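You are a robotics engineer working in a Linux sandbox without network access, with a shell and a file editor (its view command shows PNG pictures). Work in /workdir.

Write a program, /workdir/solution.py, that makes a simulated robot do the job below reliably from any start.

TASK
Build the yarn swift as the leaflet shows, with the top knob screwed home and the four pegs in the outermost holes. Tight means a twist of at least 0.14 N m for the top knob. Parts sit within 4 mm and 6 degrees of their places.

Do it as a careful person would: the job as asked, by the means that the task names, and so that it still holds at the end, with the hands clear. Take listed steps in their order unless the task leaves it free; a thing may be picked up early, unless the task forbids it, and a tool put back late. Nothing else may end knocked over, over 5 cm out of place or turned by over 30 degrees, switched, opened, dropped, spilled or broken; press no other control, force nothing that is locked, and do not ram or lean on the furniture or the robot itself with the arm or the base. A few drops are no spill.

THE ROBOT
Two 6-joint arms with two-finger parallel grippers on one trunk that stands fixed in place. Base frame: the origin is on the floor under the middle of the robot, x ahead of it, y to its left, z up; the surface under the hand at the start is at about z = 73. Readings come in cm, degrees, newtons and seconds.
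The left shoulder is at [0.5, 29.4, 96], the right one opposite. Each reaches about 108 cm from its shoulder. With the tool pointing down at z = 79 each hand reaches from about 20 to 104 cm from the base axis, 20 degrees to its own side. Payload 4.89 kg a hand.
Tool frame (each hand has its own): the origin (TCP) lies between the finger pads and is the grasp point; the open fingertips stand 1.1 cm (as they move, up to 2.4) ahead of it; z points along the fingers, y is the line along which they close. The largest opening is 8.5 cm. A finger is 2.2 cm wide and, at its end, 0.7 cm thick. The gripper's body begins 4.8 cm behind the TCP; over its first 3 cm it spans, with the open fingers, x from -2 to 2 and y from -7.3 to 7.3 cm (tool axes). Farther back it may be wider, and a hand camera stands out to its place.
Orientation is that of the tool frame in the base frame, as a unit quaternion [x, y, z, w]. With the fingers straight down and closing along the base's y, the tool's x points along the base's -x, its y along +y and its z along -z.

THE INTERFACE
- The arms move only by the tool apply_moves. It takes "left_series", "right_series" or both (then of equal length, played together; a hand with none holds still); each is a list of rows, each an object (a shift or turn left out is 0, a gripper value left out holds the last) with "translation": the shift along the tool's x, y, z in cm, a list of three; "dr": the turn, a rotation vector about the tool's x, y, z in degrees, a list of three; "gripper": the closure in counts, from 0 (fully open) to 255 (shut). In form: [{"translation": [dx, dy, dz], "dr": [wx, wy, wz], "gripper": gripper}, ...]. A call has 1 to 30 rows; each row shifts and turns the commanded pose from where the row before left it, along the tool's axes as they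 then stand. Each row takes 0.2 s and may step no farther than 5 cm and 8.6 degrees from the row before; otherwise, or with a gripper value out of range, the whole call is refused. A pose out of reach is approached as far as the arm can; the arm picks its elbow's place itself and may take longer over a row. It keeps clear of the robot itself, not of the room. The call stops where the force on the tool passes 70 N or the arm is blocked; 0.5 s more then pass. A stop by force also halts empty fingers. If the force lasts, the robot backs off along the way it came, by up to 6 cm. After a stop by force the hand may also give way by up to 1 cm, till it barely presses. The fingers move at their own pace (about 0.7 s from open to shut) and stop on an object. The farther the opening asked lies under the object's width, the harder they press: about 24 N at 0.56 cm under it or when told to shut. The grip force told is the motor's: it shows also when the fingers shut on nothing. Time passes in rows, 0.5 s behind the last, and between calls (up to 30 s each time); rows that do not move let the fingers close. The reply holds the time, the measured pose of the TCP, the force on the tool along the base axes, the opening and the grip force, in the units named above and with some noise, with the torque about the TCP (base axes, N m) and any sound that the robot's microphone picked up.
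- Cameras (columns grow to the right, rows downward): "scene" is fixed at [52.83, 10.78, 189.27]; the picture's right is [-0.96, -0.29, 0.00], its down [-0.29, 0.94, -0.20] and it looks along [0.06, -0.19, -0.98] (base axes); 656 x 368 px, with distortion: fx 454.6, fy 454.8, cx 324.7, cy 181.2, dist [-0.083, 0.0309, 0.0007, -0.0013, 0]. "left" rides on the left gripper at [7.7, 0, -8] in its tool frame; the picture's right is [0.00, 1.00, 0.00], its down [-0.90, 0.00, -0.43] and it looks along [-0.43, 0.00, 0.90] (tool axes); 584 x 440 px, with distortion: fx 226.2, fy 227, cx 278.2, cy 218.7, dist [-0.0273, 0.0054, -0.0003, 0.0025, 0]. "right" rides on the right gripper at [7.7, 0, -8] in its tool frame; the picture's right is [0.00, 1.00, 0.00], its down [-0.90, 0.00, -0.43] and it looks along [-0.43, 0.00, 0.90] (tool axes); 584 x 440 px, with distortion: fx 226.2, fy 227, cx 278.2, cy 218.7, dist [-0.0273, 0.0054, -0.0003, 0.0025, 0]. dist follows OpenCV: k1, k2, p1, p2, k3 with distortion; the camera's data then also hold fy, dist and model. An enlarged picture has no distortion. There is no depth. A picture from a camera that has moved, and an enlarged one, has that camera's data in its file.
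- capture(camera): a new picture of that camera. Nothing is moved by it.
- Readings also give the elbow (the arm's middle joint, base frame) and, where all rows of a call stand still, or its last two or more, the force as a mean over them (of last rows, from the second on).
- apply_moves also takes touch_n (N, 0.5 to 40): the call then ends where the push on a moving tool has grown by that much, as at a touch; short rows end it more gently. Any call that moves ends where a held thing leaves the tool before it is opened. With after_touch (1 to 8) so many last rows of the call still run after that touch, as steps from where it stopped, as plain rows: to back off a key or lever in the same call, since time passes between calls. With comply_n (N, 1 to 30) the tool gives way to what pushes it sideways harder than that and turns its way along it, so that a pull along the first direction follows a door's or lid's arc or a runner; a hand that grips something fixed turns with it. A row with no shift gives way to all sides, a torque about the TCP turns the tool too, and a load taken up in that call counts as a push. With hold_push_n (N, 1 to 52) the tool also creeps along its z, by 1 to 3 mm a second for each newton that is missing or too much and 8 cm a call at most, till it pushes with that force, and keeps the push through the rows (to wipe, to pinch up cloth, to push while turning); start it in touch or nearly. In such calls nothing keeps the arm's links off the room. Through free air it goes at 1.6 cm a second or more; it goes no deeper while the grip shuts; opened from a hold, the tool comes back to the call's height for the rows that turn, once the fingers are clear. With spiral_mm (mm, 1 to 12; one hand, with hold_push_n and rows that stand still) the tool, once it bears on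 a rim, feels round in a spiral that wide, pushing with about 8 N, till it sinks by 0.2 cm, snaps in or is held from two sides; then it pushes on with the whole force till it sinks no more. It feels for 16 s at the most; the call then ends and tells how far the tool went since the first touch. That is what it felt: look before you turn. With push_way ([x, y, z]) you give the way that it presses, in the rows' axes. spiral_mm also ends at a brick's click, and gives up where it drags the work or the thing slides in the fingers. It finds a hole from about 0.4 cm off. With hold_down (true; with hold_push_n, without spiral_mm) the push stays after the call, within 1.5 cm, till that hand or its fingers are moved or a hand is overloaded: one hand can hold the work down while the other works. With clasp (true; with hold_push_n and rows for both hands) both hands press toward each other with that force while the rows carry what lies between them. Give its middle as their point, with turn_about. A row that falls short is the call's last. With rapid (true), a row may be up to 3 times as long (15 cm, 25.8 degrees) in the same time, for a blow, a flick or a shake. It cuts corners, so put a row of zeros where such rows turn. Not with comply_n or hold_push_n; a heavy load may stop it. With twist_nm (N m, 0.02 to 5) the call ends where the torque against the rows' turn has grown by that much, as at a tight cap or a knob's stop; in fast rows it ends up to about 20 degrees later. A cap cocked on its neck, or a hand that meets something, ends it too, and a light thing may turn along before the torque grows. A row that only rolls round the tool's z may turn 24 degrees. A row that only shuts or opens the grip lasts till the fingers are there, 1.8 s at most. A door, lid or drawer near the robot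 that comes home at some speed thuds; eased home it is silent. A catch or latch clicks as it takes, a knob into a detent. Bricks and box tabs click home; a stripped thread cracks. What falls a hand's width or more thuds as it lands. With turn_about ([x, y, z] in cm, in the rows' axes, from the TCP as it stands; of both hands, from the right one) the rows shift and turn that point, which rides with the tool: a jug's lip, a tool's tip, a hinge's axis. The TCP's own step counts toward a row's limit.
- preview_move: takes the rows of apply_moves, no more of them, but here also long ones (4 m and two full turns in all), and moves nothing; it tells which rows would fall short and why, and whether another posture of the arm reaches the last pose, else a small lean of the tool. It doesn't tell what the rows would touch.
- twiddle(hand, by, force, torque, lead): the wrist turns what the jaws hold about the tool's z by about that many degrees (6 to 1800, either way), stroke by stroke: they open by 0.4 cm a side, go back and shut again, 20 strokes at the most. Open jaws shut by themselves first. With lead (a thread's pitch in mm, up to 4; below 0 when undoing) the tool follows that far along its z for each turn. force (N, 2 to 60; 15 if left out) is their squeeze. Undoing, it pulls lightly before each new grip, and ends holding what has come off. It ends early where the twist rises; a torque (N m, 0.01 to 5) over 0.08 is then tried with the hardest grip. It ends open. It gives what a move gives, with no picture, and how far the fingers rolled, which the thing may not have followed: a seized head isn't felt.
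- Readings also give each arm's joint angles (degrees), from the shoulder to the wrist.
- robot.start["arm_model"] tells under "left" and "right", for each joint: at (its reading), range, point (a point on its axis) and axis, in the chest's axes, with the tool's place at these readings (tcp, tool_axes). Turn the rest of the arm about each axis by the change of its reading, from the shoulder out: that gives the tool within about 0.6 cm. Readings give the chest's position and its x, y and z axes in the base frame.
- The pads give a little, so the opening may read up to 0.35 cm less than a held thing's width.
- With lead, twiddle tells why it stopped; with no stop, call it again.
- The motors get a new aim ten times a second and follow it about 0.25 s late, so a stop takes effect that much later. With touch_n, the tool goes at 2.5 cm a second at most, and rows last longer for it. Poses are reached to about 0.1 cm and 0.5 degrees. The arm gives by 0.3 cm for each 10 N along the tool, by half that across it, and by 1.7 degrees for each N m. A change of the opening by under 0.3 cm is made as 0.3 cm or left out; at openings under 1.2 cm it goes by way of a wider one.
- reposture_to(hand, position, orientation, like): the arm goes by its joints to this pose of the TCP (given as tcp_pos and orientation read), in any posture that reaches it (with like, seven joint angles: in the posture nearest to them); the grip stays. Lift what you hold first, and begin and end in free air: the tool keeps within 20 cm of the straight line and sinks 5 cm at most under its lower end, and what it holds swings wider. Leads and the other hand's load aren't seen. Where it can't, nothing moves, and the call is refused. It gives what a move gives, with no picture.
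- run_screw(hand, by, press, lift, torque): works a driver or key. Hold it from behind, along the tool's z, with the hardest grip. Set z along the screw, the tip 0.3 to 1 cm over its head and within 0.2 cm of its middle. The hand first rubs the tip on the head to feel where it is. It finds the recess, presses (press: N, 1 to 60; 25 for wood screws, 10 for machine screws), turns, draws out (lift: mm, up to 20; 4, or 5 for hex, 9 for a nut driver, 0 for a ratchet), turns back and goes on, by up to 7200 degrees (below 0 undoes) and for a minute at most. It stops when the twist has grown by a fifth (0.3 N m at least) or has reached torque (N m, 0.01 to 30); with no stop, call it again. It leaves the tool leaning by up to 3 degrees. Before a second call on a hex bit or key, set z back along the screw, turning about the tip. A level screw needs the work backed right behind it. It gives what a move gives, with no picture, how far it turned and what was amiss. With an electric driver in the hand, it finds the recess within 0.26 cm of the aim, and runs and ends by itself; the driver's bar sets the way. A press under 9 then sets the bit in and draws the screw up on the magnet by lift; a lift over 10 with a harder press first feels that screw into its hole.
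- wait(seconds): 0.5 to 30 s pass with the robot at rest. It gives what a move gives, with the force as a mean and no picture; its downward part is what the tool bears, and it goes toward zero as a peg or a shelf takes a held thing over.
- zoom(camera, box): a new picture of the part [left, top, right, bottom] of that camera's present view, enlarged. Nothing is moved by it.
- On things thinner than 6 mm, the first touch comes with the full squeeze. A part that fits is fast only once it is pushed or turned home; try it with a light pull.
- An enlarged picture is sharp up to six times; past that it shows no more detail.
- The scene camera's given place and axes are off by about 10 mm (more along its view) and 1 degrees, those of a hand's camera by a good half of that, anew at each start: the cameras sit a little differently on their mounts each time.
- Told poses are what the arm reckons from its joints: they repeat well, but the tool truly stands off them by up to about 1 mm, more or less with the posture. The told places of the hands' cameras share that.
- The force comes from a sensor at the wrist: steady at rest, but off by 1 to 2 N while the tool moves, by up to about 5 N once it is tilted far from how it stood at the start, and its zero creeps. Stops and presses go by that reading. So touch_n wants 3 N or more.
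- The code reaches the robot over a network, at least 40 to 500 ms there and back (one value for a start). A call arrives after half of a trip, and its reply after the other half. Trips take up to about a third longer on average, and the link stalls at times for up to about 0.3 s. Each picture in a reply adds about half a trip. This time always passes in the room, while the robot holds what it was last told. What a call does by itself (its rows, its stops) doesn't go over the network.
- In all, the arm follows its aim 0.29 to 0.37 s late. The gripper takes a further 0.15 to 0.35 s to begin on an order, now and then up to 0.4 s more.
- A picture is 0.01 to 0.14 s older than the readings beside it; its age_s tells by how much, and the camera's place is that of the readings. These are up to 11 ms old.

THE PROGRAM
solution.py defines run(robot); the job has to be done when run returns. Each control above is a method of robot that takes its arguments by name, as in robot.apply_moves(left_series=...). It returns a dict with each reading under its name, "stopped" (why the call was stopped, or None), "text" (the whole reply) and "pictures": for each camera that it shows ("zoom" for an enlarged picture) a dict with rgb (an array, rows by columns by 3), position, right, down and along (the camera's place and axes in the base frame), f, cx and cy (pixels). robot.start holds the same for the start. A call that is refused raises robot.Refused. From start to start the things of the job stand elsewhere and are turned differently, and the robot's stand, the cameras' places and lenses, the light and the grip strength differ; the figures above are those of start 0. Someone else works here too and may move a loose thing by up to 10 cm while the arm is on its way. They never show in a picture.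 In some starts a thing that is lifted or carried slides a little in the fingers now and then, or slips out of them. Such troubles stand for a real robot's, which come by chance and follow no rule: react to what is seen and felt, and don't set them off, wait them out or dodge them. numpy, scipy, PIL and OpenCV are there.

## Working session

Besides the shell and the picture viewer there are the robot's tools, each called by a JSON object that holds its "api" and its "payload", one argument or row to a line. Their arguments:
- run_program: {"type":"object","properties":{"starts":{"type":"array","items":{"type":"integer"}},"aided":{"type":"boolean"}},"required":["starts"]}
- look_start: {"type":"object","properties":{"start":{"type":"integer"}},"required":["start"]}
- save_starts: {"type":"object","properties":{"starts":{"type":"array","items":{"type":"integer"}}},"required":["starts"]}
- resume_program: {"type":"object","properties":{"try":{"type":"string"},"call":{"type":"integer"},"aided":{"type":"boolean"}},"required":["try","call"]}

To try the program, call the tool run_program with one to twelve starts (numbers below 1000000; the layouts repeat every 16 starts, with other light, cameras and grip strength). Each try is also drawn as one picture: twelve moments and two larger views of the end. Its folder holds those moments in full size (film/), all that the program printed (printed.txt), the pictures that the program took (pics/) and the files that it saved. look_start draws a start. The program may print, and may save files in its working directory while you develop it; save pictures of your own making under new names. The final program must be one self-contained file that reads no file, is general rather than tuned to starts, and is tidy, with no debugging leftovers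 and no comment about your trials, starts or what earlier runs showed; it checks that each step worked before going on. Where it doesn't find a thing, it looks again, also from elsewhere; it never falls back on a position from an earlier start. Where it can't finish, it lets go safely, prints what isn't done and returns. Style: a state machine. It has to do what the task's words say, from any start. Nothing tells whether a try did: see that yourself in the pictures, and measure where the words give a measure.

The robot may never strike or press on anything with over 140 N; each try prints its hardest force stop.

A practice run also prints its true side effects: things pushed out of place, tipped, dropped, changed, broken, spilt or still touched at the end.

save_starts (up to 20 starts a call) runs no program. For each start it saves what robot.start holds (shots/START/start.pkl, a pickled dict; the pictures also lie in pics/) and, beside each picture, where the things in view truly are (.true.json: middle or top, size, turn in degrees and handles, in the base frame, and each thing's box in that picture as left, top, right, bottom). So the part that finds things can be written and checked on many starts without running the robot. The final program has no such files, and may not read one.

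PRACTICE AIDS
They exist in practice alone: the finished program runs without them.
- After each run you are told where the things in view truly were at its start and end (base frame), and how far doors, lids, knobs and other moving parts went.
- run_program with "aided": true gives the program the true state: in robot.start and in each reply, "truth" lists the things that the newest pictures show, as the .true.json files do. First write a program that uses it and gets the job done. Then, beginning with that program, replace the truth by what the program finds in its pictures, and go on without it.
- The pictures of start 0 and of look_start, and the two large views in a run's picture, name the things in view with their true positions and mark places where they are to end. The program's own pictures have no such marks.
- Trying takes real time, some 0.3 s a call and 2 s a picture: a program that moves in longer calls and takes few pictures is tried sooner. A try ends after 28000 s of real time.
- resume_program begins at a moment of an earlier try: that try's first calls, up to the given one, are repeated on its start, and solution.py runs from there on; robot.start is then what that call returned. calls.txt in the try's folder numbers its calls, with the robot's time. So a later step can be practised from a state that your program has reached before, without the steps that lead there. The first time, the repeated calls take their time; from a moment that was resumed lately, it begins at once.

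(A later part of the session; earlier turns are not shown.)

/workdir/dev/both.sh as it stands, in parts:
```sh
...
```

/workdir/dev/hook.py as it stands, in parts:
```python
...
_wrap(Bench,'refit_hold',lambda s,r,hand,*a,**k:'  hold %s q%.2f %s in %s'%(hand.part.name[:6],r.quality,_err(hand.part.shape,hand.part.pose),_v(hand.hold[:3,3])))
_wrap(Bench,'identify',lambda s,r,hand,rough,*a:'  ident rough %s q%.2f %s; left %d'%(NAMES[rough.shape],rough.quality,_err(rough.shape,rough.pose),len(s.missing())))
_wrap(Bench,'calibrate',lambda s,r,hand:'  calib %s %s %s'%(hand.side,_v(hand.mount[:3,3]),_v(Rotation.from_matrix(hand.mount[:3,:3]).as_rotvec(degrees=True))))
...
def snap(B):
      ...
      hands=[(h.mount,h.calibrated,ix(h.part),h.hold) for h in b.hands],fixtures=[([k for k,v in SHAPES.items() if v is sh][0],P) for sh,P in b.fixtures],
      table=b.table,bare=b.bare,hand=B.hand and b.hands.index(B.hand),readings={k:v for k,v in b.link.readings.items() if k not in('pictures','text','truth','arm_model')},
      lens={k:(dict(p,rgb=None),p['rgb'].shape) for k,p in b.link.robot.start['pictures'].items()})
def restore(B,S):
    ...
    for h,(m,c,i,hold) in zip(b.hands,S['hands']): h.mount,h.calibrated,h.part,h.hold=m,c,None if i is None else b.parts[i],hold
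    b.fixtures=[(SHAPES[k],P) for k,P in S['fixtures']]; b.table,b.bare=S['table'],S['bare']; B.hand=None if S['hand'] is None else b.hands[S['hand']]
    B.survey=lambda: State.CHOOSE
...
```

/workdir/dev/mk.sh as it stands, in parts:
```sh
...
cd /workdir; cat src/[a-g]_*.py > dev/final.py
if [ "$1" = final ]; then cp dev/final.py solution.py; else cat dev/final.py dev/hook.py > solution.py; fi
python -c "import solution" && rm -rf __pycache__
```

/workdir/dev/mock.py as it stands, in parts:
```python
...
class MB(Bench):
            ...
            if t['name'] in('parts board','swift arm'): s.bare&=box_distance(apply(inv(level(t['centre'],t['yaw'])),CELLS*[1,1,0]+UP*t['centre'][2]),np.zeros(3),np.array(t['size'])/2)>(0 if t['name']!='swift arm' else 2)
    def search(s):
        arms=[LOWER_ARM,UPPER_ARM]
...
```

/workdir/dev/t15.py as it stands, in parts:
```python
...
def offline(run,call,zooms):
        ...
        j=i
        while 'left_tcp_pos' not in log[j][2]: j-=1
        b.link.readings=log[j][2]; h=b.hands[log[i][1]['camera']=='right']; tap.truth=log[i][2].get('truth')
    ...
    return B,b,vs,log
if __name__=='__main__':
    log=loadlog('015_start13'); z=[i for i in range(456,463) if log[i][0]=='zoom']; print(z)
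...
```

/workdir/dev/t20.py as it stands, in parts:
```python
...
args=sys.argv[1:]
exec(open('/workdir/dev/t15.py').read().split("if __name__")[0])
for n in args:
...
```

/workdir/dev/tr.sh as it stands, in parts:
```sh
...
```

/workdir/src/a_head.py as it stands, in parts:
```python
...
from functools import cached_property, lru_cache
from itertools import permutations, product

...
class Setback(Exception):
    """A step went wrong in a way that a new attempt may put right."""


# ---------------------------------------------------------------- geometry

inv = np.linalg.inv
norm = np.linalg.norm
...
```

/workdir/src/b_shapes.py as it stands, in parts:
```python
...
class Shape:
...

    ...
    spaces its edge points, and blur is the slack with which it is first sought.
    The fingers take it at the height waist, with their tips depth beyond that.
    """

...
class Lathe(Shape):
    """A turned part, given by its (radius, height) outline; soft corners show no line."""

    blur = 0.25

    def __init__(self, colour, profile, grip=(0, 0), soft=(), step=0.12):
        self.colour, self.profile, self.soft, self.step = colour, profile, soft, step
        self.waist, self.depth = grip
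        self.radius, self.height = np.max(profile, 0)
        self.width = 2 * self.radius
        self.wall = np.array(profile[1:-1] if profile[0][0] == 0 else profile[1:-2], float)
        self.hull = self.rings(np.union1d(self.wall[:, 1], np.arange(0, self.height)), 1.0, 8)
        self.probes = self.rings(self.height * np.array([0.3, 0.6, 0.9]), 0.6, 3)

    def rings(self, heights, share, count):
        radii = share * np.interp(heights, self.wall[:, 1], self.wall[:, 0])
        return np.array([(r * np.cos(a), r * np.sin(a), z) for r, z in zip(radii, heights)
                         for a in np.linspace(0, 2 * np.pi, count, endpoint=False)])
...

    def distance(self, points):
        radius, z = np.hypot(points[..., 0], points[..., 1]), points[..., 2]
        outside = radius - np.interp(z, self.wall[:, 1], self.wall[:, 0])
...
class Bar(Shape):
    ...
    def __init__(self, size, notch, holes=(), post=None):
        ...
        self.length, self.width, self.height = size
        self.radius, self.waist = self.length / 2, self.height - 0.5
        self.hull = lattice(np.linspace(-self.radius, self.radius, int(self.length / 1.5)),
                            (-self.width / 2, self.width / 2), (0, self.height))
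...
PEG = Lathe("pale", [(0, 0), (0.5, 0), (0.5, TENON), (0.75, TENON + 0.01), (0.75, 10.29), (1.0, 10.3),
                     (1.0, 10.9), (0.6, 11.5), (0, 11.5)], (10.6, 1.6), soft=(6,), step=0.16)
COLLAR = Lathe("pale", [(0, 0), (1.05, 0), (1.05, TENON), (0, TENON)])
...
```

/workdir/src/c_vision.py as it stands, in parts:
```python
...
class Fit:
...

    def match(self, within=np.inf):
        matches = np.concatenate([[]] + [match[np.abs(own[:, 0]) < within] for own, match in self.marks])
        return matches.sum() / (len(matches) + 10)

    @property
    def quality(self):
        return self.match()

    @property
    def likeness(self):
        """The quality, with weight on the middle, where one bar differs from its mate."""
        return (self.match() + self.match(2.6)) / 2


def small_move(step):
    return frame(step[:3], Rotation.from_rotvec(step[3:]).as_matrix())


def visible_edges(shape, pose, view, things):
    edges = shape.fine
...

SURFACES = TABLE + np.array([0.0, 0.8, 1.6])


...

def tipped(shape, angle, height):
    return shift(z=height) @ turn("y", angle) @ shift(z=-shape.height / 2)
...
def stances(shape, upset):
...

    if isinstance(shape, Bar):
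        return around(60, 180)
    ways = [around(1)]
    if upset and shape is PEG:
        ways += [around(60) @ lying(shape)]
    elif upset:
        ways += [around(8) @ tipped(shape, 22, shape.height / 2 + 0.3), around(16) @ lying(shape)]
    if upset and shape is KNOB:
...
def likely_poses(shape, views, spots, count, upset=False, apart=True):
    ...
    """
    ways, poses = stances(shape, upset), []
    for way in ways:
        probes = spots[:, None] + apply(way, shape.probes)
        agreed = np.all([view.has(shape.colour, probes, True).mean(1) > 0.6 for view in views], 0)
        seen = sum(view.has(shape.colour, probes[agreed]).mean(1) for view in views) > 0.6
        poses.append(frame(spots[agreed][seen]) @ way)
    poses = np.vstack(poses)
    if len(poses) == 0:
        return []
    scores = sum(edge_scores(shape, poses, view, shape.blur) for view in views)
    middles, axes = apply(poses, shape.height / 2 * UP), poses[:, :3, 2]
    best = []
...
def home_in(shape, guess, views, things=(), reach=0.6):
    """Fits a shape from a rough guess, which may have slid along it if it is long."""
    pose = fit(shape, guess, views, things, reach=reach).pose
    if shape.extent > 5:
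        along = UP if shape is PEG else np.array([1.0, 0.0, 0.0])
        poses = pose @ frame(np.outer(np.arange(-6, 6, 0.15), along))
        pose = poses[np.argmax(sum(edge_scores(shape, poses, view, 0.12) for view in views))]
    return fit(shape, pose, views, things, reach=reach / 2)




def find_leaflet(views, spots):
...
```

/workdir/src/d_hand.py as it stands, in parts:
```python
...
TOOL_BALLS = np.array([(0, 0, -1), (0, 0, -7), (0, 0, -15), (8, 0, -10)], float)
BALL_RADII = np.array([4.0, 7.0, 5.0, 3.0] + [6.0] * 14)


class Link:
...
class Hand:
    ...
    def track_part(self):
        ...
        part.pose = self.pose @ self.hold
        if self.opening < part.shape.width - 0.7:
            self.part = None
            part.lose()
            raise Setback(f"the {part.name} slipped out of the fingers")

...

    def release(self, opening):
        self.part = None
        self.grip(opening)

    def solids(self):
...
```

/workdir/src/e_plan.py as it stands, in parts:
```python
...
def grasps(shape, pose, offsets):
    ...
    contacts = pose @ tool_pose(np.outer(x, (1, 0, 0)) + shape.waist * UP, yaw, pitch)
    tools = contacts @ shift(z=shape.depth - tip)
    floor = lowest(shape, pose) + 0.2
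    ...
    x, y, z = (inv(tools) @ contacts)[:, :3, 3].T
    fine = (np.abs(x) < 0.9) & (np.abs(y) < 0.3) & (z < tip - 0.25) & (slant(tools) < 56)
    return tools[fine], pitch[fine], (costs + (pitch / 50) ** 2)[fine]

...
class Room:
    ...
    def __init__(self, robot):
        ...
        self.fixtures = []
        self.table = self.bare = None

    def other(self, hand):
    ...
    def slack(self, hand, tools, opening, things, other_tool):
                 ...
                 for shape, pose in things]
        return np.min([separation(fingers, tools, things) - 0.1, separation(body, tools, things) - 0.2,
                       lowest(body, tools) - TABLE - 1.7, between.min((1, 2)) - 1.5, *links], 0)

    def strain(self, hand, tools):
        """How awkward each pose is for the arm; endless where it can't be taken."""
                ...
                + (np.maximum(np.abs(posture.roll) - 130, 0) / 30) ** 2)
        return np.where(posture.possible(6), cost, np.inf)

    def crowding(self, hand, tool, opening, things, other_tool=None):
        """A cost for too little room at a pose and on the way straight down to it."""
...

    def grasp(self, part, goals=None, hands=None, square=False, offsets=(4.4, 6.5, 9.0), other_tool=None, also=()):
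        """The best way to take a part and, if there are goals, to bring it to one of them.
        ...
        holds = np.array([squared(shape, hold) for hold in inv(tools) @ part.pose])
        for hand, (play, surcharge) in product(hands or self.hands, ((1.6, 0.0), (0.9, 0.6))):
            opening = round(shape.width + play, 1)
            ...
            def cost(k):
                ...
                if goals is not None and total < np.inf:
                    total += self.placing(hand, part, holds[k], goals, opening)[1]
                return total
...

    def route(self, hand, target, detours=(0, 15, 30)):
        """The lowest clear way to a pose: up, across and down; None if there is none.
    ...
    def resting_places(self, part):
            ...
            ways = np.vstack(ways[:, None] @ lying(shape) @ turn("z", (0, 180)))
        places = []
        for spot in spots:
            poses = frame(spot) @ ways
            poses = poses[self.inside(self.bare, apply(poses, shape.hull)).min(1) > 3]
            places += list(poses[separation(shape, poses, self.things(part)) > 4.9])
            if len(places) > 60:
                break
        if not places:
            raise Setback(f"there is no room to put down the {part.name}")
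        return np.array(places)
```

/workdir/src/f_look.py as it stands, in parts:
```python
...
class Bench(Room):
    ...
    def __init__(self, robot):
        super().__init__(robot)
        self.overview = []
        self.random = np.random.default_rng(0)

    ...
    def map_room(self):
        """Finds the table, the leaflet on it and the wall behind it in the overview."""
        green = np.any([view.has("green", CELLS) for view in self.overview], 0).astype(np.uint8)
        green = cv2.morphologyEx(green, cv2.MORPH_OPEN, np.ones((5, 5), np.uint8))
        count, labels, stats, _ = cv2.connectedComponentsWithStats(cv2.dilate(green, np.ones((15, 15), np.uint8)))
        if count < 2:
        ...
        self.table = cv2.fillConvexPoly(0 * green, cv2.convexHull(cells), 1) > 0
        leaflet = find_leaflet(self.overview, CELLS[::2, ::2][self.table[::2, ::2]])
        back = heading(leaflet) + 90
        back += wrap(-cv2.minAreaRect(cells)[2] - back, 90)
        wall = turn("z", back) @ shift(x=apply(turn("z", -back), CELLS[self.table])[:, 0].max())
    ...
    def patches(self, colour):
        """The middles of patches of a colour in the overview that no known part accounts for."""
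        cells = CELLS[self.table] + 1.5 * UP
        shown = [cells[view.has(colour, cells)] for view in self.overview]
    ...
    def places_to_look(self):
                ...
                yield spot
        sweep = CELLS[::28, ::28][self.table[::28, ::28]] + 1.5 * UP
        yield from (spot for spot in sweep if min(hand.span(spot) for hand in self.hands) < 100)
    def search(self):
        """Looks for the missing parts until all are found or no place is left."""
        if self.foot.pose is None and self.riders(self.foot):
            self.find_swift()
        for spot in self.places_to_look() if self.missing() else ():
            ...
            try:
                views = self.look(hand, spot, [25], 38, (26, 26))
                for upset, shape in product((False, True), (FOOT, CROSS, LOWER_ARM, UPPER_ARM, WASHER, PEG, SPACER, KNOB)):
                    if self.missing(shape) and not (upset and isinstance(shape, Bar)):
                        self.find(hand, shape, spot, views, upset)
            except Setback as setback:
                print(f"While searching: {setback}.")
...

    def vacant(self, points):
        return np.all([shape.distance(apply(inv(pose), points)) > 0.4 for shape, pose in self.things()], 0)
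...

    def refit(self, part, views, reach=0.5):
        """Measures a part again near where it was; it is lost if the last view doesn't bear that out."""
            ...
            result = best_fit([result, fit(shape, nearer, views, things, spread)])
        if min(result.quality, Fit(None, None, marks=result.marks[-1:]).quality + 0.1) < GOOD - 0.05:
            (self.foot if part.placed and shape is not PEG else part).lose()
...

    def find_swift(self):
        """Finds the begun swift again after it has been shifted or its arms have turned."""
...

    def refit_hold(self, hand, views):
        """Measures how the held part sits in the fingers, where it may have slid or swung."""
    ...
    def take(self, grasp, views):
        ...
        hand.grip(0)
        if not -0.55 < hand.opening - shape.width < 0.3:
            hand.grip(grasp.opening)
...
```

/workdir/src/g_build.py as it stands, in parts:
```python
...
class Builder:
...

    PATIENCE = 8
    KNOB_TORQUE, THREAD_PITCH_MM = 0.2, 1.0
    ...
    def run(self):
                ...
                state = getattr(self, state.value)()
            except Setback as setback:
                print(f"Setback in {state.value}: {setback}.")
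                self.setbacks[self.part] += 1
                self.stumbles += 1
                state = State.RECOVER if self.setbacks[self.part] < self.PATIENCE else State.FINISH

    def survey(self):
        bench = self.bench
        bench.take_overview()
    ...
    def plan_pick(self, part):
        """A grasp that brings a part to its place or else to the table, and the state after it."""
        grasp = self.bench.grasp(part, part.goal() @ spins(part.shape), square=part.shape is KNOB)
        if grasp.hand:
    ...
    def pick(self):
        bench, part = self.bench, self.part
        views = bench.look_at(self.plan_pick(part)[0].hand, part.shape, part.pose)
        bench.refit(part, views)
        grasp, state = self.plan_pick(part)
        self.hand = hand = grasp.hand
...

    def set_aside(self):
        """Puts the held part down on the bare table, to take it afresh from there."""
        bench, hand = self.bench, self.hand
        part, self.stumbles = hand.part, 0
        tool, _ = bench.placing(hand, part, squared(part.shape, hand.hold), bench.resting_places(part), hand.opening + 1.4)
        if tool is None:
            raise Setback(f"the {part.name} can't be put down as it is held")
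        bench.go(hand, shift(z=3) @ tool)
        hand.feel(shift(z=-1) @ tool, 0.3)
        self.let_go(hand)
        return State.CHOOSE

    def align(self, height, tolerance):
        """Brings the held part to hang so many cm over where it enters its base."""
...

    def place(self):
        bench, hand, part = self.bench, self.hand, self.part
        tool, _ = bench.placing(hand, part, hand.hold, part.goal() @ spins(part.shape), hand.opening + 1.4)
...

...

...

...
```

```bash
cd /workdir && cat > dev/t21.py <<'EOF'
exec(open('/workdir/dev/t15.py').read().split("if __name__")[0])
B,b,vs,log=offline('017_start97',714,[])
b.link.readings=log[712][2] if 'left_tcp_pos' in log[712][2] else log[711][2]
h=b.hands[1]; part=h.part; print(part.name,part.goal()[:3,3],h.span(part.goal()[:3,3]), b.fixtures[0][1][:3,3],heading(b.fixtures[0][1]))
def detail(h,tool,opening,things):
    tools=frame(np.outer((0,1.5,3.5,6,9),UP))@tool; f,body=gripper(opening); P=h.posture(tools)
    links=[(sh.distance(apply(inv(pose),P.balls[:,4:]))-sh.berth).min()-7 for sh,pose in things]
    return 'ang %s fing %.1f body %.1f link %.1f bend %.0f roll %.0f'%(tool_angles(tool).round(),separation(f,tools,things).min(),separation(body,tools,things).min(),min(links),P.bend.min(),P.roll[0])
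for t in (part.goal()@spins(PEG)@inv(h.hold))[::2]: print(detail(h,shift(z=.7)@t,3.4,b.things(part)))
B,b,vs,log=offline('017_start101',459,[]); b.link.readings=log[460][2]
part=b.parts[7]; print(part.pose[:3,3],apply(part.pose,10.6*UP),b.foot.pose[:3,3],heading(b.foot.pose))
EOF
python dev/t21.py; dev/tr.sh 017_start97 100 135 | cut -c1-120 | head -20;  dev/tr.sh 017_start105 380 470 "knob" | cut -c1-120 | head; dev/tr.sh 017_start106 440 600 "knob" | cut -c1-120 | head -14
```

```text
peg in the upper arm [61.05 30.81 78.89] 91.26427519674962 [95.23 13.02 74.86] -89.67269466508431
ang [-63.  -9.   1.] fing 5.0 body 5.0 link 14.3 bend 0 roll -74
ang [-33.  -9.   1.] fing 5.0 body 5.0 link 11.0 bend 0 roll -105
ang [-3. -9.  1.] fing 5.0 body 5.0 link 11.3 bend 0 roll -135
ang [27. -9.  1.] fing 5.0 body 5.0 link 11.4 bend 0 roll -163
ang [57. -9.  1.] fing 5.0 body 5.0 link 11.4 bend 0 roll 168
ang [87. -9.  1.] fing 5.0 body 5.0 link 11.2 bend 0 roll 140
ang [117.  -9.   1.] fing 5.0 body 5.0 link 11.0 bend 0 roll 110
ang [147.  -9.   1.] fing 5.0 body 5.0 link 10.7 bend 0 roll 80
ang [177.  -9.   1.] fing 5.0 body 5.0 link 13.9 bend 0 roll 49
ang [-153.   -9.    1.] fing 5.0 body 5.0 link 16.7 bend 9 roll 18
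ang [-123.   -9.    1.] fing 5.0 body 5.0 link 16.6 bend 16 roll -13
ang [-93.  -9.   1.] fing 5.0 body 5.0 link 15.8 bend 8 roll -44
[43.99 -2.03 75.13] [50.65  6.15 74.08] [61.7   8.94 73.05] 131.7194985833903
104 ident rough swift foot q0.48 y166 l0.9 E[-.10 1.36 .98] tl0 dy-.4; left 3
108 ident rough swift arm q0.60 y1 l0.3 E[.13 .02 -.16] tl0 dy0.1; left 2
112 ident rough swift arm q0.62 y0 l0.3 E[.04 .06 -.15] tl180 dy0.3; left 1
120 ident rough swift foot q0.64 y167 l0.8 E[.12 .04 -.13] tl0 dy0.6; left 0
120 SURVEY foot -> CHOOSE
128 refit foot q0.68 y167 l0.0 E[.09 .06 -.13] tl0 dy0.6
131 apply l z79.24 F[.6, .5, -.3] w5.63 
385 ident rough top knob q0.59 y-5 l2.7 E[.07 -.08 .05] tl0; left 0
385 SEARCH knob -> CHOOSE
389 refit knob q0.82 y-6 l0.1 E[-.02 -.03 .22] tl0
396 refit knob q0.79 y-5 l0.1 E[-.01 -.03 .22] tl0
403 took knob right ang [-179.89 .11 .11] w3.55
406 hold knob q0.75 y-180 l0.2 E[.06 -.04 .18] tl0 in [-.12 -.01 3.34]
406 PICK knob -> PLACE
409 hold knob q0.78 y-174 l0.4 E[.08 -.06 .14] tl0 in [-.09 -.05 3.29]
411 hold knob q0.78 y-174 l0.4 E[.08 -.06 .14] tl0 in [-.09 -.05 3.29]
414 hold knob q0.81 y-174 l0.2 E[.09 -.03 .11] tl0 in [-.10 -.06 3.30]
520 refit knob q0.80 y24 l0.1 E[.01 .01 .21] tl0
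529 ! refit: the knob is not where it was
529 ! take: the knob is not where it was
529 ! pick: the knob is not where it was
529 > Setback in pick: the knob is not where it was.
529 RECOVER knob -> CHOOSE
545 ident rough top knob q0.62 y-1 l1.9 E[-.08 -.06 .07] tl0; left 1
```

```bash
cd /workdir && python - <<'EOF'
def sub(p,pairs):
    s=open(p).read()
    for a,b in pairs:
        assert s.count(a)==1,(p,a,s.count(a))
        s=s.replace(a,b)
    open(p,'w').write(s)

sub('src/b_shapes.py',[
('''    The fingers take it at the height waist, with their tips depth beyond that.
''','''    The fingers take it at the height waist, with their tips depth beyond that,
    and find it between slim and width wide. telling(points) picks out the edge
    points that tell it from things like it.
'''),
('''    """A turned part, given by its (radius, height) outline; soft corners show no line."""

    blur = 0.25

    def __init__(self, colour, profile, grip=(0, 0), soft=(), step=0.12):
        self.colour, self.profile, self.soft, self.step = colour, profile, soft, step
        self.waist, self.depth = grip
        self.radius, self.height = np.max(profile, 0)
        self.width = 2 * self.radius
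        self.wall = np.array(profile[1:-1] if profile[0][0] == 0 else profile[1:-2], float)
''','''    """A turned part, given by its (radius, height) outline; soft corners show no line.

    Where its waist can't be got at, it may be taken at one of the heights on its shaft.
    """

    blur = 0.25

    def __init__(self, colour, profile, grip=(0, 0), shaft=(), soft=(), step=0.12):
        self.colour, self.profile, self.soft, self.step = colour, profile, soft, step
        self.waist, self.depth = grip
        self.waists = np.array([self.waist, *shaft])
        self.radius, self.height = np.max(profile, 0)
        self.wall = np.array(profile[1:-1] if profile[0][0] == 0 else profile[1:-2], float)
        self.width = 2 * self.radius
        self.slim = 2 * np.interp(self.waists, self.wall[:, 1], self.wall[:, 0]).min()
'''),
('''    def distance(self, points):
        radius, z = np.hypot''','''    def telling(self, points):
        return np.abs(points[:, 2] - self.height / 2) > self.height / 2 - 1.7

    def distance(self, points):
        radius, z = np.hypot'''),
('''        self.radius, self.waist = self.length / 2, self.height - 0.5
''','''        self.radius, self.waist, self.slim = self.length / 2, self.height - 0.5, self.width
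'''),
('''    def distance(self, points):
        half = np.array([self.length, self.width''','''    def telling(self, points):
        return np.abs(points[:, 0]) < 2.6

    def distance(self, points):
        half = np.array([self.length, self.width'''),
("(10.6, 1.6), soft=(6,), step=0.16)","(10.6, 1.6), (7.5, 5.5, 3.5), (6,), 0.16)"),
])

sub('src/c_vision.py',[
('''    def match(self, within=np.inf):
        matches = np.concatenate([[]] + [match[np.abs(own[:, 0]) < within] for own, match in self.marks])
        return matches.sum() / (len(matches) + 10)

    @property
    def quality(self):
        return self.match()

    @property
    def likeness(self):
        """The quality, with weight on the middle, where one bar differs from its mate."""
        return (self.match() + self.match(2.6)) / 2
''','''    @property
    def quality(self):
        return agreement(match for _, match in self.marks)

    @property
    def likeness(self):
        """The quality, with weight on the edges that tell the shape from things like it."""
        return (self.quality + agreement(match[self.shape.telling(own)] for own, match in self.marks)) / 2


def agreement(matches):
    """The share of edge points that match; few points count for less."""
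    matches = np.concatenate([[], *matches])
    return matches.sum() / (len(matches) + 10)
'''),
('''    if isinstance(shape, Bar):
        return around(60, 180)
    ways = [around(1)]
    if upset and shape is PEG:
        ways += [around(60) @ lying(shape)]
    elif upset:
''','''    ways = [around(60, 180) if isinstance(shape, Bar) else around(1)]
    if upset and isinstance(shape, Bar):
        ways += [around(120) @ shift(z=rise) @ turn("y", np.degrees(rise / shape.radius)) for rise in (1.2, 2.4)]
    elif upset and shape is PEG:
        ways += [around(60) @ lying(shape), around(60) @ tipped(shape, 78, 1.8),
                 around(60) @ tipped(shape, 102, 2.0)]
    elif upset:
'''),
('''    ways, poses = stances(shape, upset), []
    for way in ways:
        probes = spots[:, None] + apply(way, shape.probes)
        agreed = np.all([view.has(shape.colour, probes, True).mean(1) > 0.6 for view in views], 0)
        seen = sum(view.has(shape.colour, probes[agreed]).mean(1) for view in views) > 0.6
        poses.append(frame(spots[agreed][seen]) @ way)
    poses = np.vstack(poses)
    if len(poses) == 0:
        return []
    scores = sum(edge_scores(shape, poses, view, shape.blur) for view in views)
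''','''    def coloured(probes):
        """Which sets of probes show in the shape's colour; of three views, one may be blocked."""
        votes = sum(view.has(shape.colour, probes, True).mean(1) > 0.6 for view in views)
        seen = sum(view.has(shape.colour, probes).mean(1) for view in views)
        return (votes >= min(len(views), 2)) & (seen > 0.6 * max(len(views) - 1, 1))

    poses = np.vstack([frame(spots[coloured(spots[:, None] + apply(way, shape.probes))]) @ way
                       for way in stances(shape, upset)])
    if len(poses) == 0:
        return []
    scores = sum(edge_scores(shape, poses, view, shape.blur) for view in views)
'''),
('''    """Fits a shape from a rough guess, which may have slid along it if it is long."""
    pose = fit(shape, guess, views, things, reach=reach).pose
    if shape.extent > 5:
        along = UP if shape is PEG else np.array([1.0, 0.0, 0.0])
        poses = pose @ frame(np.outer(np.arange(-6, 6, 0.15), along))
        pose = poses[np.argmax(sum(edge_scores(shape, poses, view, 0.12) for view in views))]
    return fit(shape, pose, views, things, reach=reach / 2)



''','''    """Fits a shape from a rough guess; a long one may lie farther along, and a peg end for end."""
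    pose = fit(shape, guess, views, things, reach=reach).pose
    slides = np.arange(-6, 6, 0.15)
    if isinstance(shape, Bar):
        rows = [pose @ frame(np.outer(slides, (1, 0, 0)))]
    elif shape is PEG and lean(pose) > 20:
        rows = [end @ frame(np.outer(slides, UP)) for end in (pose, pose @ tipped(PEG, 180, PEG.height / 2))]
    else:
        rows = [pose[None]]
    return best_fit(fit(shape, likeliest(shape, row, views, 0.12), views, things, reach=reach / 2) for row in rows)

'''),
('''def tipped(shape''','''def likeliest(shape, poses, views, blur):
    return poses[np.argmax(sum(edge_scores(shape, poses, view, blur) for view in views))]


def tipped(shape'''),
])

sub('src/d_hand.py',[
('''        if self.opening < part.shape.width - 0.7:
            self.part = None
            part.lose()
''','''        if self.opening < part.shape.slim - 0.6:
            self.release()
            part.lose()
'''),
('''    def release(self, opening):
        self.part = None
        self.grip(opening)
''','''    def release(self):
        part, self.part = self.part, None
        self.grip(part.shape.width + FINGER_PLAY)
'''),
('''BALL_RADII = np.array([4.0, 7.0, 5.0, 3.0] + [6.0] * 14)
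''','''BALL_RADII = np.array([4.0, 7.0, 5.0, 3.0] + [6.0] * 14)
FINGER_PLAY = 1.4
'''),
])
EOF
grep -n "release\|1\.4\b" src/[e-g]*.py
```

```text
src/f_look.py:58:        return self.look(hand, apply(pose, shape.height / 2 * UP), [half], max(26, 1.4 * half))
src/g_build.py:112:        opening = hand.part.shape.width + 1.4
src/g_build.py:113:        hand.release(opening)
src/g_build.py:144:        tool, _ = bench.placing(hand, part, squared(part.shape, hand.hold), bench.resting_places(part), hand.opening + 1.4)
src/g_build.py:203:        tool, _ = bench.placing(hand, part, hand.hold, part.goal() @ spins(part.shape), hand.opening + 1.4)
src/g_build.py:346:            grasp.hand.release(grasp.opening)
```

```bash
cd /workdir && cat > dev/sub.py <<'EOF'
def sub(p,pairs):
    s=open(p).read()
    for a,b in pairs:
        if isinstance(a,tuple):
            i=s.index(a[0]); j=s.index(a[1],i); s=s[:i]+b+s[j:]; continue
        assert s.count(a)==1,(p,a,s.count(a))
        s=s.replace(a,b)
    open(p,'w').write(s)
EOF
python - <<'EOF'
import sys; sys.path.insert(0,'dev')
from sub import sub
sub('src/a_head.py',[('''may put right."""
''','''may put right."""


class Slip(Setback):
    """A held part has left the fingers."""
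''')])
sub('src/b_shapes.py',[("(7.5, 5.5, 3.5)","(6.0, 3.5)")])
sub('src/d_hand.py',[('raise Setback(f"the {part.name} slipped','raise Slip(f"the {part.name} slipped')])
sub('src/e_plan.py',[
(('    if isinstance(shape, Bar):\n        x, yaw, pitch','    tools = contacts @'),'''    if isinstance(shape, Bar):
        x, z, yaw, pitch = lattice(np.outer(offsets, (-1, 1)).ravel(), [shape.waist],
                                   (0, 180), np.arange(-40, 41, 10)).T
        costs = 0.5 * ((x < 0) != (yaw == 0)) + 0.5 * (np.abs(x) - min(offsets))
    else:
        pose = spun_like(shape, pose, level((0, 0, 0), bearing(pose[:3, 2]) if lean(pose) > 5 else 0))
        x, z, yaw, pitch = lattice([0], shape.waists, np.arange(0, 360, 15), np.arange(-140, 141, 10)).T
        costs = 3.0 * (shape is PEG) * (pitch > 10)
        costs += np.where(z == shape.waist, 0, np.where(np.abs(pitch) < 40, np.inf, 0.7))
    tip = fingertip(shape.width)
    contacts = pose @ tool_pose(np.column_stack([x, 0 * x, z]), yaw, pitch)
'''),
("    fine = (np.abs(x) < 0.9) & (np.abs(y) < 0.3) & (z < tip - 0.25) & (slant(tools) < 56)\n",
 "    fine = (np.abs(x) < 0.9) & (np.abs(y) < 0.3) & (z < tip - 0.25) & (slant(tools) < 56) & (costs < np.inf)\n"),
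("        self.table = self.bare = None\n","        self.table = self.area = self.bare = None\n"),
('''        return np.min([separation(fingers, tools, things) - 0.1, separation(body, tools, things) - 0.2,
                       lowest(body, tools) - TABLE - 1.7, between.min((1, 2)) - 1.5, *links], 0)
''','''        return np.min([separation(fingers, tools, things) - 0.1, separation(body, tools, things) - 0.2,
                       lowest(body, tools) - TABLE - 1.7, balls[:, 4:, 2].min(1) - TABLE - 10,
                       between.min((1, 2)) - 1.5, *links], 0)
'''),
("np.where(posture.possible(6), cost, np.inf)","np.where(posture.possible(6) & (slant(tools) < 72), cost, np.inf)"),
(('    def crowding(self','    def grasp(self'),'''    def crowding(self, hand, tool, opening, things, other_tool=None, margin=3):
        """A cost for too little room at a pose and on the way straight down to it."""
        tools = frame(np.outer((0, 1.5, 3.5, 6, 9), UP)) @ tool
        other_tool = self.other(hand).rest if other_tool is None else other_tool
        slack = self.slack(hand, tools, opening, things, other_tool).min()
        fine = slack > 0.05 * (margin - 3) and hand.posture(tools).possible(margin).all()
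        return 2 * max(1.5 - slack, 0) ** 2 if fine else np.inf

    def placing(self, hand, part, hold, goals):
        """The best tool pose that sets a part so held at one of the goals, and its cost.

        Before the part is in the hand, a margin allows for its sitting a little otherwise.
        """
        tools, things = goals @ inv(hold), self.things(part)
        opening, margin = part.shape.width + FINGER_PLAY, 0 if hand.part else 9
        strains = self.strain(hand, tools)
        if hand.part:
            strains += np.abs(wrap(heading(tools) - heading(hand.pose))) / 600
        else:
            strains[slant(tools) > 62] = np.inf
        index, cost = cheapest(strains, lambda k: strains[k] + self.crowding(
            hand, shift(z=0.7) @ tools[k], opening, things, margin=margin))
        return None if index is None else tools[index], cost

'''),
("self.placing(hand, part, holds[k], goals, opening)[1]","self.placing(hand, part, holds[k], goals)[1]"),
("((1.6, 0.0), (0.9, 0.6))","((1.6, 0.0), (0.9, 0.6), (0.5, 3.0))"),
('''    def route(self''','''    def carrying_grasp(self, part):
        """The best way to take a part and bring it to its place."""
        return self.grasp(part, part.goal() @ spins(part.shape), square=part.shape is KNOB)

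    def allot_pegs(self):
        """Shares the loose pegs out among the free holes so that one hand reaches both with ease."""
        pegs = [part for part in self.loose() if part.shape is PEG]

        def stretch(peg, pose):
            ends = np.array([peg.level_goal()[:3, 3], pose[:3, 3]])
            return max(min(hand.span(ends).max() for hand in self.hands) - 75, 0) ** 2

        poses = min(permutations([peg.pose for peg in pegs]), key=lambda order: sum(map(stretch, pegs, order)))
        for peg, pose in zip(pegs, poses):
            peg.pose = pose

    def route(self'''),
(('        places = []\n','        return np.array(places)'),'''        places = []
        for spot in spots:
            poses = frame(spot) @ ways
            poses = poses[self.inside(self.bare, apply(poses, shape.hull)).min(1) > 3]
            places += list(poses[separation(shape, poses, self.things(part)) > 4.9])
            if len(places) > 60:
                break
        if not places:
            raise Setback(f"there is no room to put down the {part.name}")
'''),
])
EOF
sed -n '/def resting_places/,$p' src/e_plan.py
```

```text
    def resting_places(self, part):
        """Poses on the bare table, handy for both hands, in which a part can be put down."""
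        shape = part.shape
        spots = CELLS[::3, ::3][self.bare[::3, ::3]]
        spots = spots[self.inside(self.bare, spots) > 5]
        spans = np.max([hand.span(spots) for hand in self.hands], 0)
        spots = spots[np.argsort(spans + 0.3 * norm(spots - part.middle, axis=1))]
        ways = turn("z", np.arange(0, 360, 30))
        if shape is PEG or (shape is KNOB and lean(part.pose) > 120):
            ways = np.vstack(ways[:, None] @ lying(shape) @ turn("z", (0, 180)))
        places = []
        for spot in spots:
            poses = frame(spot) @ ways
            poses = poses[self.inside(self.bare, apply(poses, shape.hull)).min(1) > 3]
            places += list(poses[separation(shape, poses, self.things(part)) > 4.9])
            if len(places) > 60:
                break
        if not places:
            raise Setback(f"there is no room to put down the {part.name}")
        return np.array(places)
```

```bash
cd /workdir && python - <<'EOF'
import sys; sys.path.insert(0,'dev')
from sub import sub
sub('src/a_head.py',[("import permutations, product","import islice, permutations, product")])
s=open('src/e_plan.py').read()
s=s[:s.index("    def resting_places")]+'''    def resting_places(self, part):
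        """Poses on the bare table, the nearest to both arms first, in which a part can be put down."""
        shape = part.shape
        spots = CELLS[::4, ::4][self.bare[::4, ::4]]
        spots = spots[self.inside(self.bare, spots) > 4]
        spans = np.max([hand.span(spots) for hand in self.hands], 0)
        spots = spots[np.argsort(spans + 0.3 * norm(spots - part.middle, axis=1))]
        ways = turn("z", np.arange(0, 360, 30))
        if shape is PEG or (shape is KNOB and lean(part.pose) > 120):
            ways = np.vstack(ways[:, None] @ lying(shape) @ turn("z", (0, 180)))
        places = np.empty((0, 4, 4))
        for spot in spots:
            poses = frame(spot) @ ways
            poses = poses[self.inside(self.bare, apply(poses, shape.hull)).min(1) > 3]
            places = np.vstack([places, poses[separation(shape, poses, self.things(part)) > 4.9]])
            if len(places) > 5 * len(ways):
                break
        if len(places) == 0:
            raise Setback(f"there is no room to put down the {part.name}")
        return places

    def setting_down(self, hand):
        """A tool pose that puts the held part down, if possible where it can be taken to its place."""
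        part, held = hand.part, hand.part.pose

        def handy(pose):
            part.pose = pose
            return part.base is None or self.carrying_grasp(part).hand

        places = self.resting_places(part)
        best = list(islice(filter(handy, places), 12))
        part.pose = held
        collars = [pose @ spin for shape, pose in self.fixtures for spin in spins(PEG)
                   if shape is COLLAR and part.shape is PEG]
        for goals in filter(len, (best, places, collars)):
            tool, _ = self.placing(hand, part, squared(part.shape, hand.hold), np.array(goals))
            if tool is not None:
                return tool
        raise Setback(f"the {part.name} can't be put down as it is held")


'''
open('src/e_plan.py','w').write(s)

sub('src/f_look.py',[
('''        leaflet = find_leaflet(''','''        outline = cv2.minAreaRect(cells)
        self.area = cv2.fillConvexPoly(0 * green, cv2.boxPoints(outline).astype(np.int32), 1) > 0
        leaflet = find_leaflet('''),
("wrap(-cv2.minAreaRect(cells)[2] - back, 90)","wrap(-outline[2] - back, 90)"),
('''"""Finds the table, the leaflet on it and the wall behind it in the overview."""''',
 '''"""Finds the table, the leaflet on it and the wall behind it in the overview.

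        table is what is surely table top; area also takes in the corners that things may hide.
        """'''),
("cells = CELLS[self.table] + 1.5 * UP","cells = CELLS[self.area] + 1.5 * UP"),
("[self.table[::28, ::28]]","[self.area[::28, ::28]]"),
("self.look(hand, spot, [25], 38, (26, 26))","self.look(hand, spot, [25], 38, (20, 30, 30))"),
('''                for upset, shape in product((False, True), (FOOT, CROSS, LOWER_ARM, UPPER_ARM, WASHER, PEG, SPACER, KNOB)):
                    if self.missing(shape) and not (upset and isinstance(shape, Bar)):
                        self.find(hand, shape, spot, views, upset)
''','''                for upset, shape in product((False, True), (FOOT, CROSS, *ARMS, WASHER, PEG, SPACER, KNOB)):
                    if self.missing(shape) and (not upset or self.may_be_upset(shape)):
                        self.find(hand, shape, spot, views, upset)
'''),
(("    def vacant(self","    def refit(self"),'''    def may_be_upset(self, shape):
        """Small parts may lie anyhow from the start; long ones only once they have been disturbed."""
        return shape.extent < 5 or self.searches > 1

    def vacant(self, points):
        return np.all([shape.distance(apply(inv(pose), points)) > 0.4 for shape, pose in self.things()], 0)

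    def plausible(self, shape, pose):
        """Whether a missing part could rest so: in a free place, on the table or on something."""
        height = lowest(shape, pose) - TABLE
        return (self.missing(shape) and self.vacant(apply(pose, shape.height / 2 * UP)) and height > -0.6
                and (height < 2.2 or separation(shape, pose[None], self.things())[0] < 0.5))

    def find(self, hand, shape, spot, views, upset):
        """Takes a close look at whatever resembles a shape in views of the table around a spot."""
        spots = spots_around(spot, 24, 1.6 * shape.blur, SURFACES + (SWIFT_TOPS if upset else []))
        spots = spots[self.inside(self.area, spots) > -4]
        spots = spots[self.vacant(spots + max(shape.height / 2, 0.6) * UP)
                      & ((spots[:, 2] <= SURFACES[-1]) | ~self.vacant(spots))]
        guesses = likely_poses(shape, views, spots, len(self.missing(shape)) + 5, upset)
        finds = [home_in(shape, guess, views, self.things()) for guess in guesses]
        for rough in sorted(finds, key=lambda each: -each.likeness):
            if rough.likeness > 0.36 and self.plausible(shape, rough.pose):
                self.identify(hand, rough)

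    def identify(self, hand, rough):
        """Tells from close by which part a find is, and how it lies."""
        views, things = self.look_at(hand, rough.shape, rough.pose), self.things()
        kin = next(kin for kin in KIN if rough.shape in kin)
        fits = [home_in(shape, rough.pose, views, things) for shape in kin]
        if best_fit(fits).quality < 0.68 and rough.shape.extent < 5:
            spots = spots_around(apply(rough.pose, rough.shape.height / 2 * UP), 1.6, 0.4,
                                 [*SURFACES, lowest(rough.shape, rough.pose)])
            fits += [home_in(shape, guess, views, things) for shape in kin
                     for guess in likely_poses(shape, views, spots, 6, upset=True, apart=False)]
        best = best_fit(fits)
        if min(best.quality, best.likeness) > GOOD and self.plausible(best.shape, best.pose):
            self.put(self.missing(best.shape)[0], best.pose)

'''),
("Fit(None, None, marks=result.marks[-1:]).quality + 0.1","agreement(match for _, match in result.marks[-1:]) + 0.1"),
(("    def find_swift(self","    def refit_hold"),'''    def find_move(self, bars, views, reach):
        """The shift and turn that bring a pair of crossed bars to where the views show them."""
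        centre = frame(bars[0].pose[:3, 3])
        shifts = frame(spots_around((0, 0), reach, 0.6, [0]))
        moves = np.vstack([shifts @ centre @ spin @ inv(centre) for spin in turn("z", np.arange(-46, 47, 2))])
        for bar in bars:
            probes = apply(moves, apply(bar.pose, bar.shape.probes))
            moves = moves[np.mean([view.has("red", probes).mean(1) for view in views], 0) > 0.4]
        if len(moves) == 0:
            self.foot.lose()
            raise Setback("the swift is not to be seen")
        scores = sum(edge_scores(bar.shape, moves @ bar.pose, view, 0.4) for bar in bars for view in views)
        return moves[np.argmax(scores)]

    def find_swift(self):
        """Finds the begun swift again after it has been shifted or its arms have turned."""
        foot, last = self.foot, self.foot.last_pose
        hand = min(self.hands, key=lambda each: each.span(last[:3, 3]) + 30 * bool(each.part))
        self.put(foot, last)
        views = self.look(hand, last[:3, 3] + 4 * UP, [24], 40, (20, 20))
        feet = [foot] + [part for part in self.parts if part.placed and part.shape is CROSS]
        arms = [part for part in self.parts if part.placed and part.shape in ARMS]
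        if arms:
            self.put(foot, self.find_move(arms, views, 15) @ foot.pose)
            self.refit(arms[0], views)
            found = arms[0].pose
            self.put(foot, self.find_move(feet, views, 0.6) @ foot.pose)
            self.put(arms[0], found)
        else:
            self.put(foot, self.find_move(feet, views, 15) @ foot.pose)
        self.refit(foot, views)

'''),
("        self.overview = []\n        self.random","        self.overview, self.searches = [], 0\n        self.random"),
('''        if self.foot.pose is None and self.riders(self.foot):
''','''        self.searches += 1
        if self.foot.pose is None and self.riders(self.foot):
'''),
("if not -0.55 < hand.opening - shape.width < 0.3:","if not shape.slim - 0.5 < hand.opening < shape.width + 0.3:"),
])
sub('src/c_vision.py',[("SURFACES = TABLE + np.array([0.0, 0.8, 1.6])\n","SURFACES = [TABLE, TABLE + 0.8, TABLE + 1.6]\nSWIFT_TOPS = [TABLE + 2.2, TABLE + 6.6]\n")])
sub('src/g_build.py',[
('''        opening = hand.part.shape.width + 1.4
        hand.release(opening)
''','''        hand.release()
'''),
("grasp = self.bench.grasp(part, part.goal() @ spins(part.shape), square=part.shape is KNOB)","grasp = self.bench.carrying_grasp(part)"),
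('''        bench, part = self.bench, self.part
        views = bench.look_at(self.plan_pick''','''        bench, part = self.bench, self.part
        if part.shape is PEG:
            bench.allot_pegs()
        views = bench.look_at(self.plan_pick'''),
(("    def set_aside(self","    def align("),'''    def set_aside(self):
        """Puts the held part down, to take it afresh from there."""
        bench, hand = self.bench, self.hand
        self.setbacks[hand.part] += 1
        self.stumbles = 0
        tool = bench.setting_down(hand)
        bench.go(hand, shift(z=3) @ tool)
        hand.feel(shift(z=-1) @ tool, 0.3)
        self.let_go(hand)
        return State.CHOOSE

'''),
(("    def place(self","    def twiddle("),'''    def place(self):
        bench, hand, part = self.bench, self.hand, self.part
        tool, _ = bench.placing(hand, part, hand.hold, part.goal() @ spins(part.shape))
        if tool is None or (part.shape is KNOB and slant(tool) > 4):
            return State.SET_ASIDE
        try:
            bench.go(hand, shift(z=part.entry + 3) @ tool)
            self.align(3, 0.25)
            self.align(0.7, 0.07)
            home = self.stick() if part.shape is PEG else self.lower()
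        except Slip as slip:
            if norm((part.last_pose - part.goal())[:2, 3]) > 3:
                raise
            print(f"Just over its place, {slip}.")
            part.pose = part.last_pose
            hand.rise(4.0, 1.0)
            return State.CHECK
        if not home:
            hand.rise(part.goal()[2, 3] + part.entry + 3 - part.pose[2, 3], 0.7)
            raise Setback(f"the {part.name} did not go home")
        if part.shape is KNOB:
            self.twiddle(hand, 540)
            hand.rise(4.0, 1.0)
        else:
            self.let_go(hand)
        return State.CHECK

    def offset(self, hand, part):
        """Measures a part on the swift and returns its pose relative to its seat."""
        bench, shape = self.bench, part.shape
        views = bench.look(hand, part.goal()[:3, 3] + shape.height / 2 * UP, (20, 7.5), 27, (40, 40))
        bench.refit(part.base, views)
        things, seat = bench.things(part), spun_like(shape, part.goal(), part.pose)
        heights = (0, 0.5, 1.0) if shape is PEG else (0,)
        result = best_fit(fit(shape, shift(z=height) @ guess, views, things, reach=0.5)
                          for guess in (part.pose, seat) for height in heights)
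        if result.quality < 0.6:
            heights, yaws = lattice(np.arange(0, part.entry, 0.25),
                                    np.arange(-90, 90) if isinstance(shape, Bar) else [0]).T
            guess = likeliest(shape, seat @ level(np.outer(heights, UP), yaws), views, 0.15)
            result = best_fit([result, fit(shape, guess, views, things)])
        colour = max(view.has(shape.colour, apply(result.pose, shape.probes)).mean() for view in views)
        if result.quality < GOOD or colour < 0.5:
            part.lose()
            raise Setback(f"the {part.name} is not on the swift")
        part.pose = result.pose
        return inv(spun_like(shape, part.base.pose @ part.seat, part.pose)) @ part.pose

    def check(self):
        part = self.part
        offset = self.offset(self.hand, part)
        raised = {KNOB: 0.8, PEG: TENON}.get(part.shape, 0.25)
        if norm(offset[:2, 3]) > 0.3 or offset[2, 3] > raised or lean(offset) > 8 or abs(heading(offset)) > 6:
            raise Setback(f"the {part.name} is not in its place")
        part.placed = True
        print(f"The {part.name} is on.")
        return State.CHOOSE

'''),
("grasp.hand.release(grasp.opening)","grasp.hand.release()"),
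('''            except Setback as setback:
                print(f"Setback in {state.value}: {setback}.")
                self.setbacks[self.part] += 1
                self.stumbles += 1
                state = State.RECOVER if self.setbacks[self.part] < self.PATIENCE else State.FINISH
''','''            except Setback as setback:
                print(f"Setback in {state.value}: {setback}.")
                self.setbacks[self.part] += 1
                self.stumbles += 1
                state = State.RECOVER
            if state is not State.DONE and self.setbacks[self.part] >= self.PATIENCE:
                state = State.FINISH
'''),
("PATIENCE = 8","PATIENCE = 10"),
])
sub('dev/hook.py',[("table=b.table,bare=b.bare","table=b.table,area=b.area,bare=b.bare"),("b.table,b.bare=S['table'],S['bare'];","b.table,b.bare,b.area,b.searches=S['table'],S['bare'],S.get('area',cv2.dilate(S['table'].astype(np.uint8),np.ones((15,15),np.uint8))>0),1;"),
("'  ident rough %s q%.2f %s; left %d'%(NAMES[rough.shape],rough.quality,","'  ident %s q%.2f %s; left %d'%(NAMES[rough.shape],rough.likeness,")])
EOF
dev/mk.sh; cat > dev/t22.py <<'EOF'
# quality and likeness of true things in identify views, and of false ones
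import sys
args=sys.argv[1:]
exec(open('/workdir/dev/t15.py').read().split("if __name__")[0])
import re
INV={v:k for k,v in NAMES.items()}
for n in args:
    run='017_start'+n; log=loadlog(run); out=[]
    for l in open(f'/workdir/runs/{run}/trace.txt'):
        m=re.match(r'\s*(\d+)\s+\d+\s+ident rough (.*) q(\S+) at \[(.*?)\] y(\S+) l(\S+) E\[(.*?)\]',l)
        if not m or m[2]!='yarn peg' or len(out)>13: continue
        i=int(m[1]); c=np.array(m[4].split(),float); E=norm(np.array(m[7].split(),float)); ln=float(m[6])
        B,b,vs,_=offline(run,max(i,200) if i>200 else 200,[i-2,i])
        bars=[(p.shape,p.pose) for p in b.parts if p.pose is not None and isinstance(p.shape,Bar)]
        if ln<20: g=level(c-5.75*UP,0); r=home_in(PEG,g,vs,bars)
        else:
            g=frame(c)@turn('z',np.arange(0,180,2))@tipped(PEG,90,0); r=home_in(PEG,likeliest(PEG,g,vs,.15),vs,bars)
        ts=[t for t in TAP[0].truth if t['name']=='yarn peg']; e=min([norm(apply(r.pose,5.65*UP)-t['centre']) for t in ts] or [99])
        out.append('%s%s%d/%d'%('*' if e<.5 else '','L' if ln>20 else '',100*r.quality,100*r.likeness)+('(l%.0f)'%lean(r.pose) if ln>20 and e<.5 else ''))
    print(n,' '.join(out))
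EOF
time dev/both.sh dev/t22.py 97 98 99 101 102 103 105 106 107 108 110 111
```

```text
97 *79/74 *78/74 *71/68 *76/74
99 *72/68 *68/66 *66/65 *76/70
102 *76/71 *69/64 *71/66 *67/65
105 *72/66 *75/71 *72/70 *64/60
107 *73/69 *74/72 *75/73 *76/69
110 *69/64 L36/25 L33/24 L38/28 L43/34 L49/36 29/26 L35/29 L29/24 L21/21 L29/26 L38/31 17/17 15/16
98 *52/54 *66/64 *63/59 23/18 *61/58 *L64/59(l88)
101 *74/67 *69/67 *67/65 *67/65 21/22 *L72/63(l96)
103 *70/66 *76/71 *67/64 *62/61 25/24 19/19 21/24 *L69/62(l88)
106 *72/67 *73/69 27/24 L23/21 24/22 28/29 *76/71 L56/43 L26/28 L39/31 L41/28 L38/32 L46/34 29/25
108 *77/72 *76/71 *69/63 *77/73
111 *69/65 *67/65 *67/62 *63/60
real	0m21.217s
user	0m33.127s
sys	0m4.277s
```

```bash
cd /workdir && cat > dev/t23.py <<'EOF'
import sys
args=sys.argv[1:]; sys.argv=sys.argv[:1]
exec(open('/workdir/dev/mock.py').read())
rng=np.random.default_rng(1)
for n in map(int,args):
    r=Fake(n); B=MBuilder(r); B.bench=b=MB(r); b.n=n; B.foot=B.part=b.foot; r.b=b; B.log=[]
    b.take_overview(); b.map_room(); b.search(); b.map_bare_table(None)
    for h in b.hands: h.move(h.rest,4)
    b.foot.pose=b.best_site(); b.foot.placed=True
    for p in b.parts[1:7]: p.pose=p.base.pose@p.seat; p.placed=True
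    b.allot_pegs(); out=''; t0=time.time()
    for k in range(7,11):
        peg=b.parts[k]; src=peg.pose.copy(); b.fixtures.append((COLLAR,levelled(src))); goal=peg.goal()
        for _ in range(5):
            while True:
                s=rng.uniform(0,.5) if rng.random()<.7 else rng.uniform(0,1); tip=src[:3,3]*(1-s)+goal[:3,3]*s+rng.normal(0,2.5,3); tip[2]=73 if b.inside(b.bare,tip)>0 else 73.8
                P=frame(tip)@turn('z',rng.uniform(0,360))@shift(x=5.75)@lying(PEG)
                if separation(PEG,P[None],b.things(peg))[0]>0 and b.inside(b.area,apply(P,5*UP))>1: break
            peg.pose=P
            try: g,st=B.plan_pick(peg); out+='D' if st is State.PLACE else 's'
            except Setback as e: out+='-' if 'no hand' in str(e) else 'R'
        peg.pose=peg.base.pose@peg.seat; peg.placed=True; out+=' '
    print(n,out,'%.0fs'%(time.time()-t0))
EOF
sed -i "s/    def search(s):/    def search(s):\n        s.searches+=1/" dev/mock.py; time dev/both.sh dev/t23.py 0 1 2 3 4 5 6 7 8 9 10 11 12 13 14 15
```

```text
0 DDDDD DDDDD DDDDD DDDDD  4s
2 DDDDD DDDDs DDDDD DDDDD  3s
4 DDDsD DDD-D DDDDD DsD-s  16s
6 DDDDD ssDDs DDDDD DDDDD  5s
8 -DDDD DDDDD sDDDD DDDDs  7s
10 DDDss DsD-s sDDsD sssDD  18s
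12 DDDDs D-D-D sDDsD DD-DD  13s
14 sDDDD DsDDD D-sDD DDDDD  7s
1 DDD-s sDDDD DDDDD -DsDD  7s
3 DDDDD DDDDD DDDsD DDD-D  8s
5 sD-DD DDDDD -DDDD DD-sD  16s
7 DsDDD DDDDD DDDDD DDDDD  4s
9 DDDDD DDDDs DssDD DDDDD  8s
11 sDDDD sDDDD DsDDD DD-Ds  9s
13 DDDDD ssDDs sDDDs sDDDD  6s
15 DDssD DDDDs DDDDs s-DD-  12s
real	1m24.054s
user	2m38.503s
sys	0m4.191s
```

```bash
cd /workdir && cat > dev/stress.py <<'EOF'

# ---- DEV: practise recovery by letting go of some parts on the way
PLAN={}; SEEN=set(); RNG=[]
_play=Hand.play
def _dropping(s,rows,**o):
    p=s.part
    if not RNG: RNG.append(np.random.default_rng(int(1e4*abs(s.link.robot.start['pictures']['scene']['position'][0]))))
    if p is not None and p.base is not None and not p.placed and 'gripper' not in rows[0]:
        if p not in SEEN:
            SEEN.add(p); g=RNG[0]
            if g.random()<DROP: PLAN[p]=int(g.integers(5,25) if g.random()<.65 else g.integers(25,70))
        if p in PLAN and PLAN[p]<len(rows):
            k=PLAN.pop(p); first=[dict(r) for r in rows[:k+3]]; first[k]['gripper']=int((8.53-s.opening-1.0)/.0335)
            T('  DROP %s at %s'%(p.name,_v(p.pose[:3,3])))
            return _play(s,first+[{},{'gripper':255},{},{}],**o) or (len(rows)>k+3 and _play(s,rows[k+3:],**o))
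        if p in PLAN: PLAN[p]-=len(rows)
    return _play(s,rows,**o)
Hand.play=_dropping
_print2=print
def print(*a):
    if 'slipped out' in str(a[0]): T('> '+str(a[0]))
    else: _print2(*a)
EOF
dev/mk.sh; cat dev/stress.py >> solution.py; echo "DROP=0.33; PAT=5" >> solution.py; python -c "import solution"; rm -rf __pycache__; python dev/mock.py 1 8 | cut -c1-200
```

```text
== 1
The yarn swift is built.
   site 6/0 fault 4.3->0.0; cro:R p0 s0; spa:R p-19 s20; was:R p-9 s9; low:L p0 s0; upp:L p0 s0; kno:R p0 s0; TIGHT r 0.2/5.1; peg:L p0 s0; peg:R p0 s0; peg:R p0 s0; peg:L p-10 s10
   sim 1247s calls 347 pics 201 cpu 36s
== 8
The yarn swift is built.
   site 8/-10 fault 10.6->0.0; cro:L p0 s0; spa:L p9 s10; was:L p-9 s9; low:L p-10 s9; upp:L p-10 s9; kno:R* p-15 s21; kno:R p0 s0; TIGHT r 0.3/5.1; peg:L p0 s0; peg:L p0 s0; peg:L p-20 s20; peg:L p0 
   sim 1275s calls 359 pics 206 cpu 44s
```

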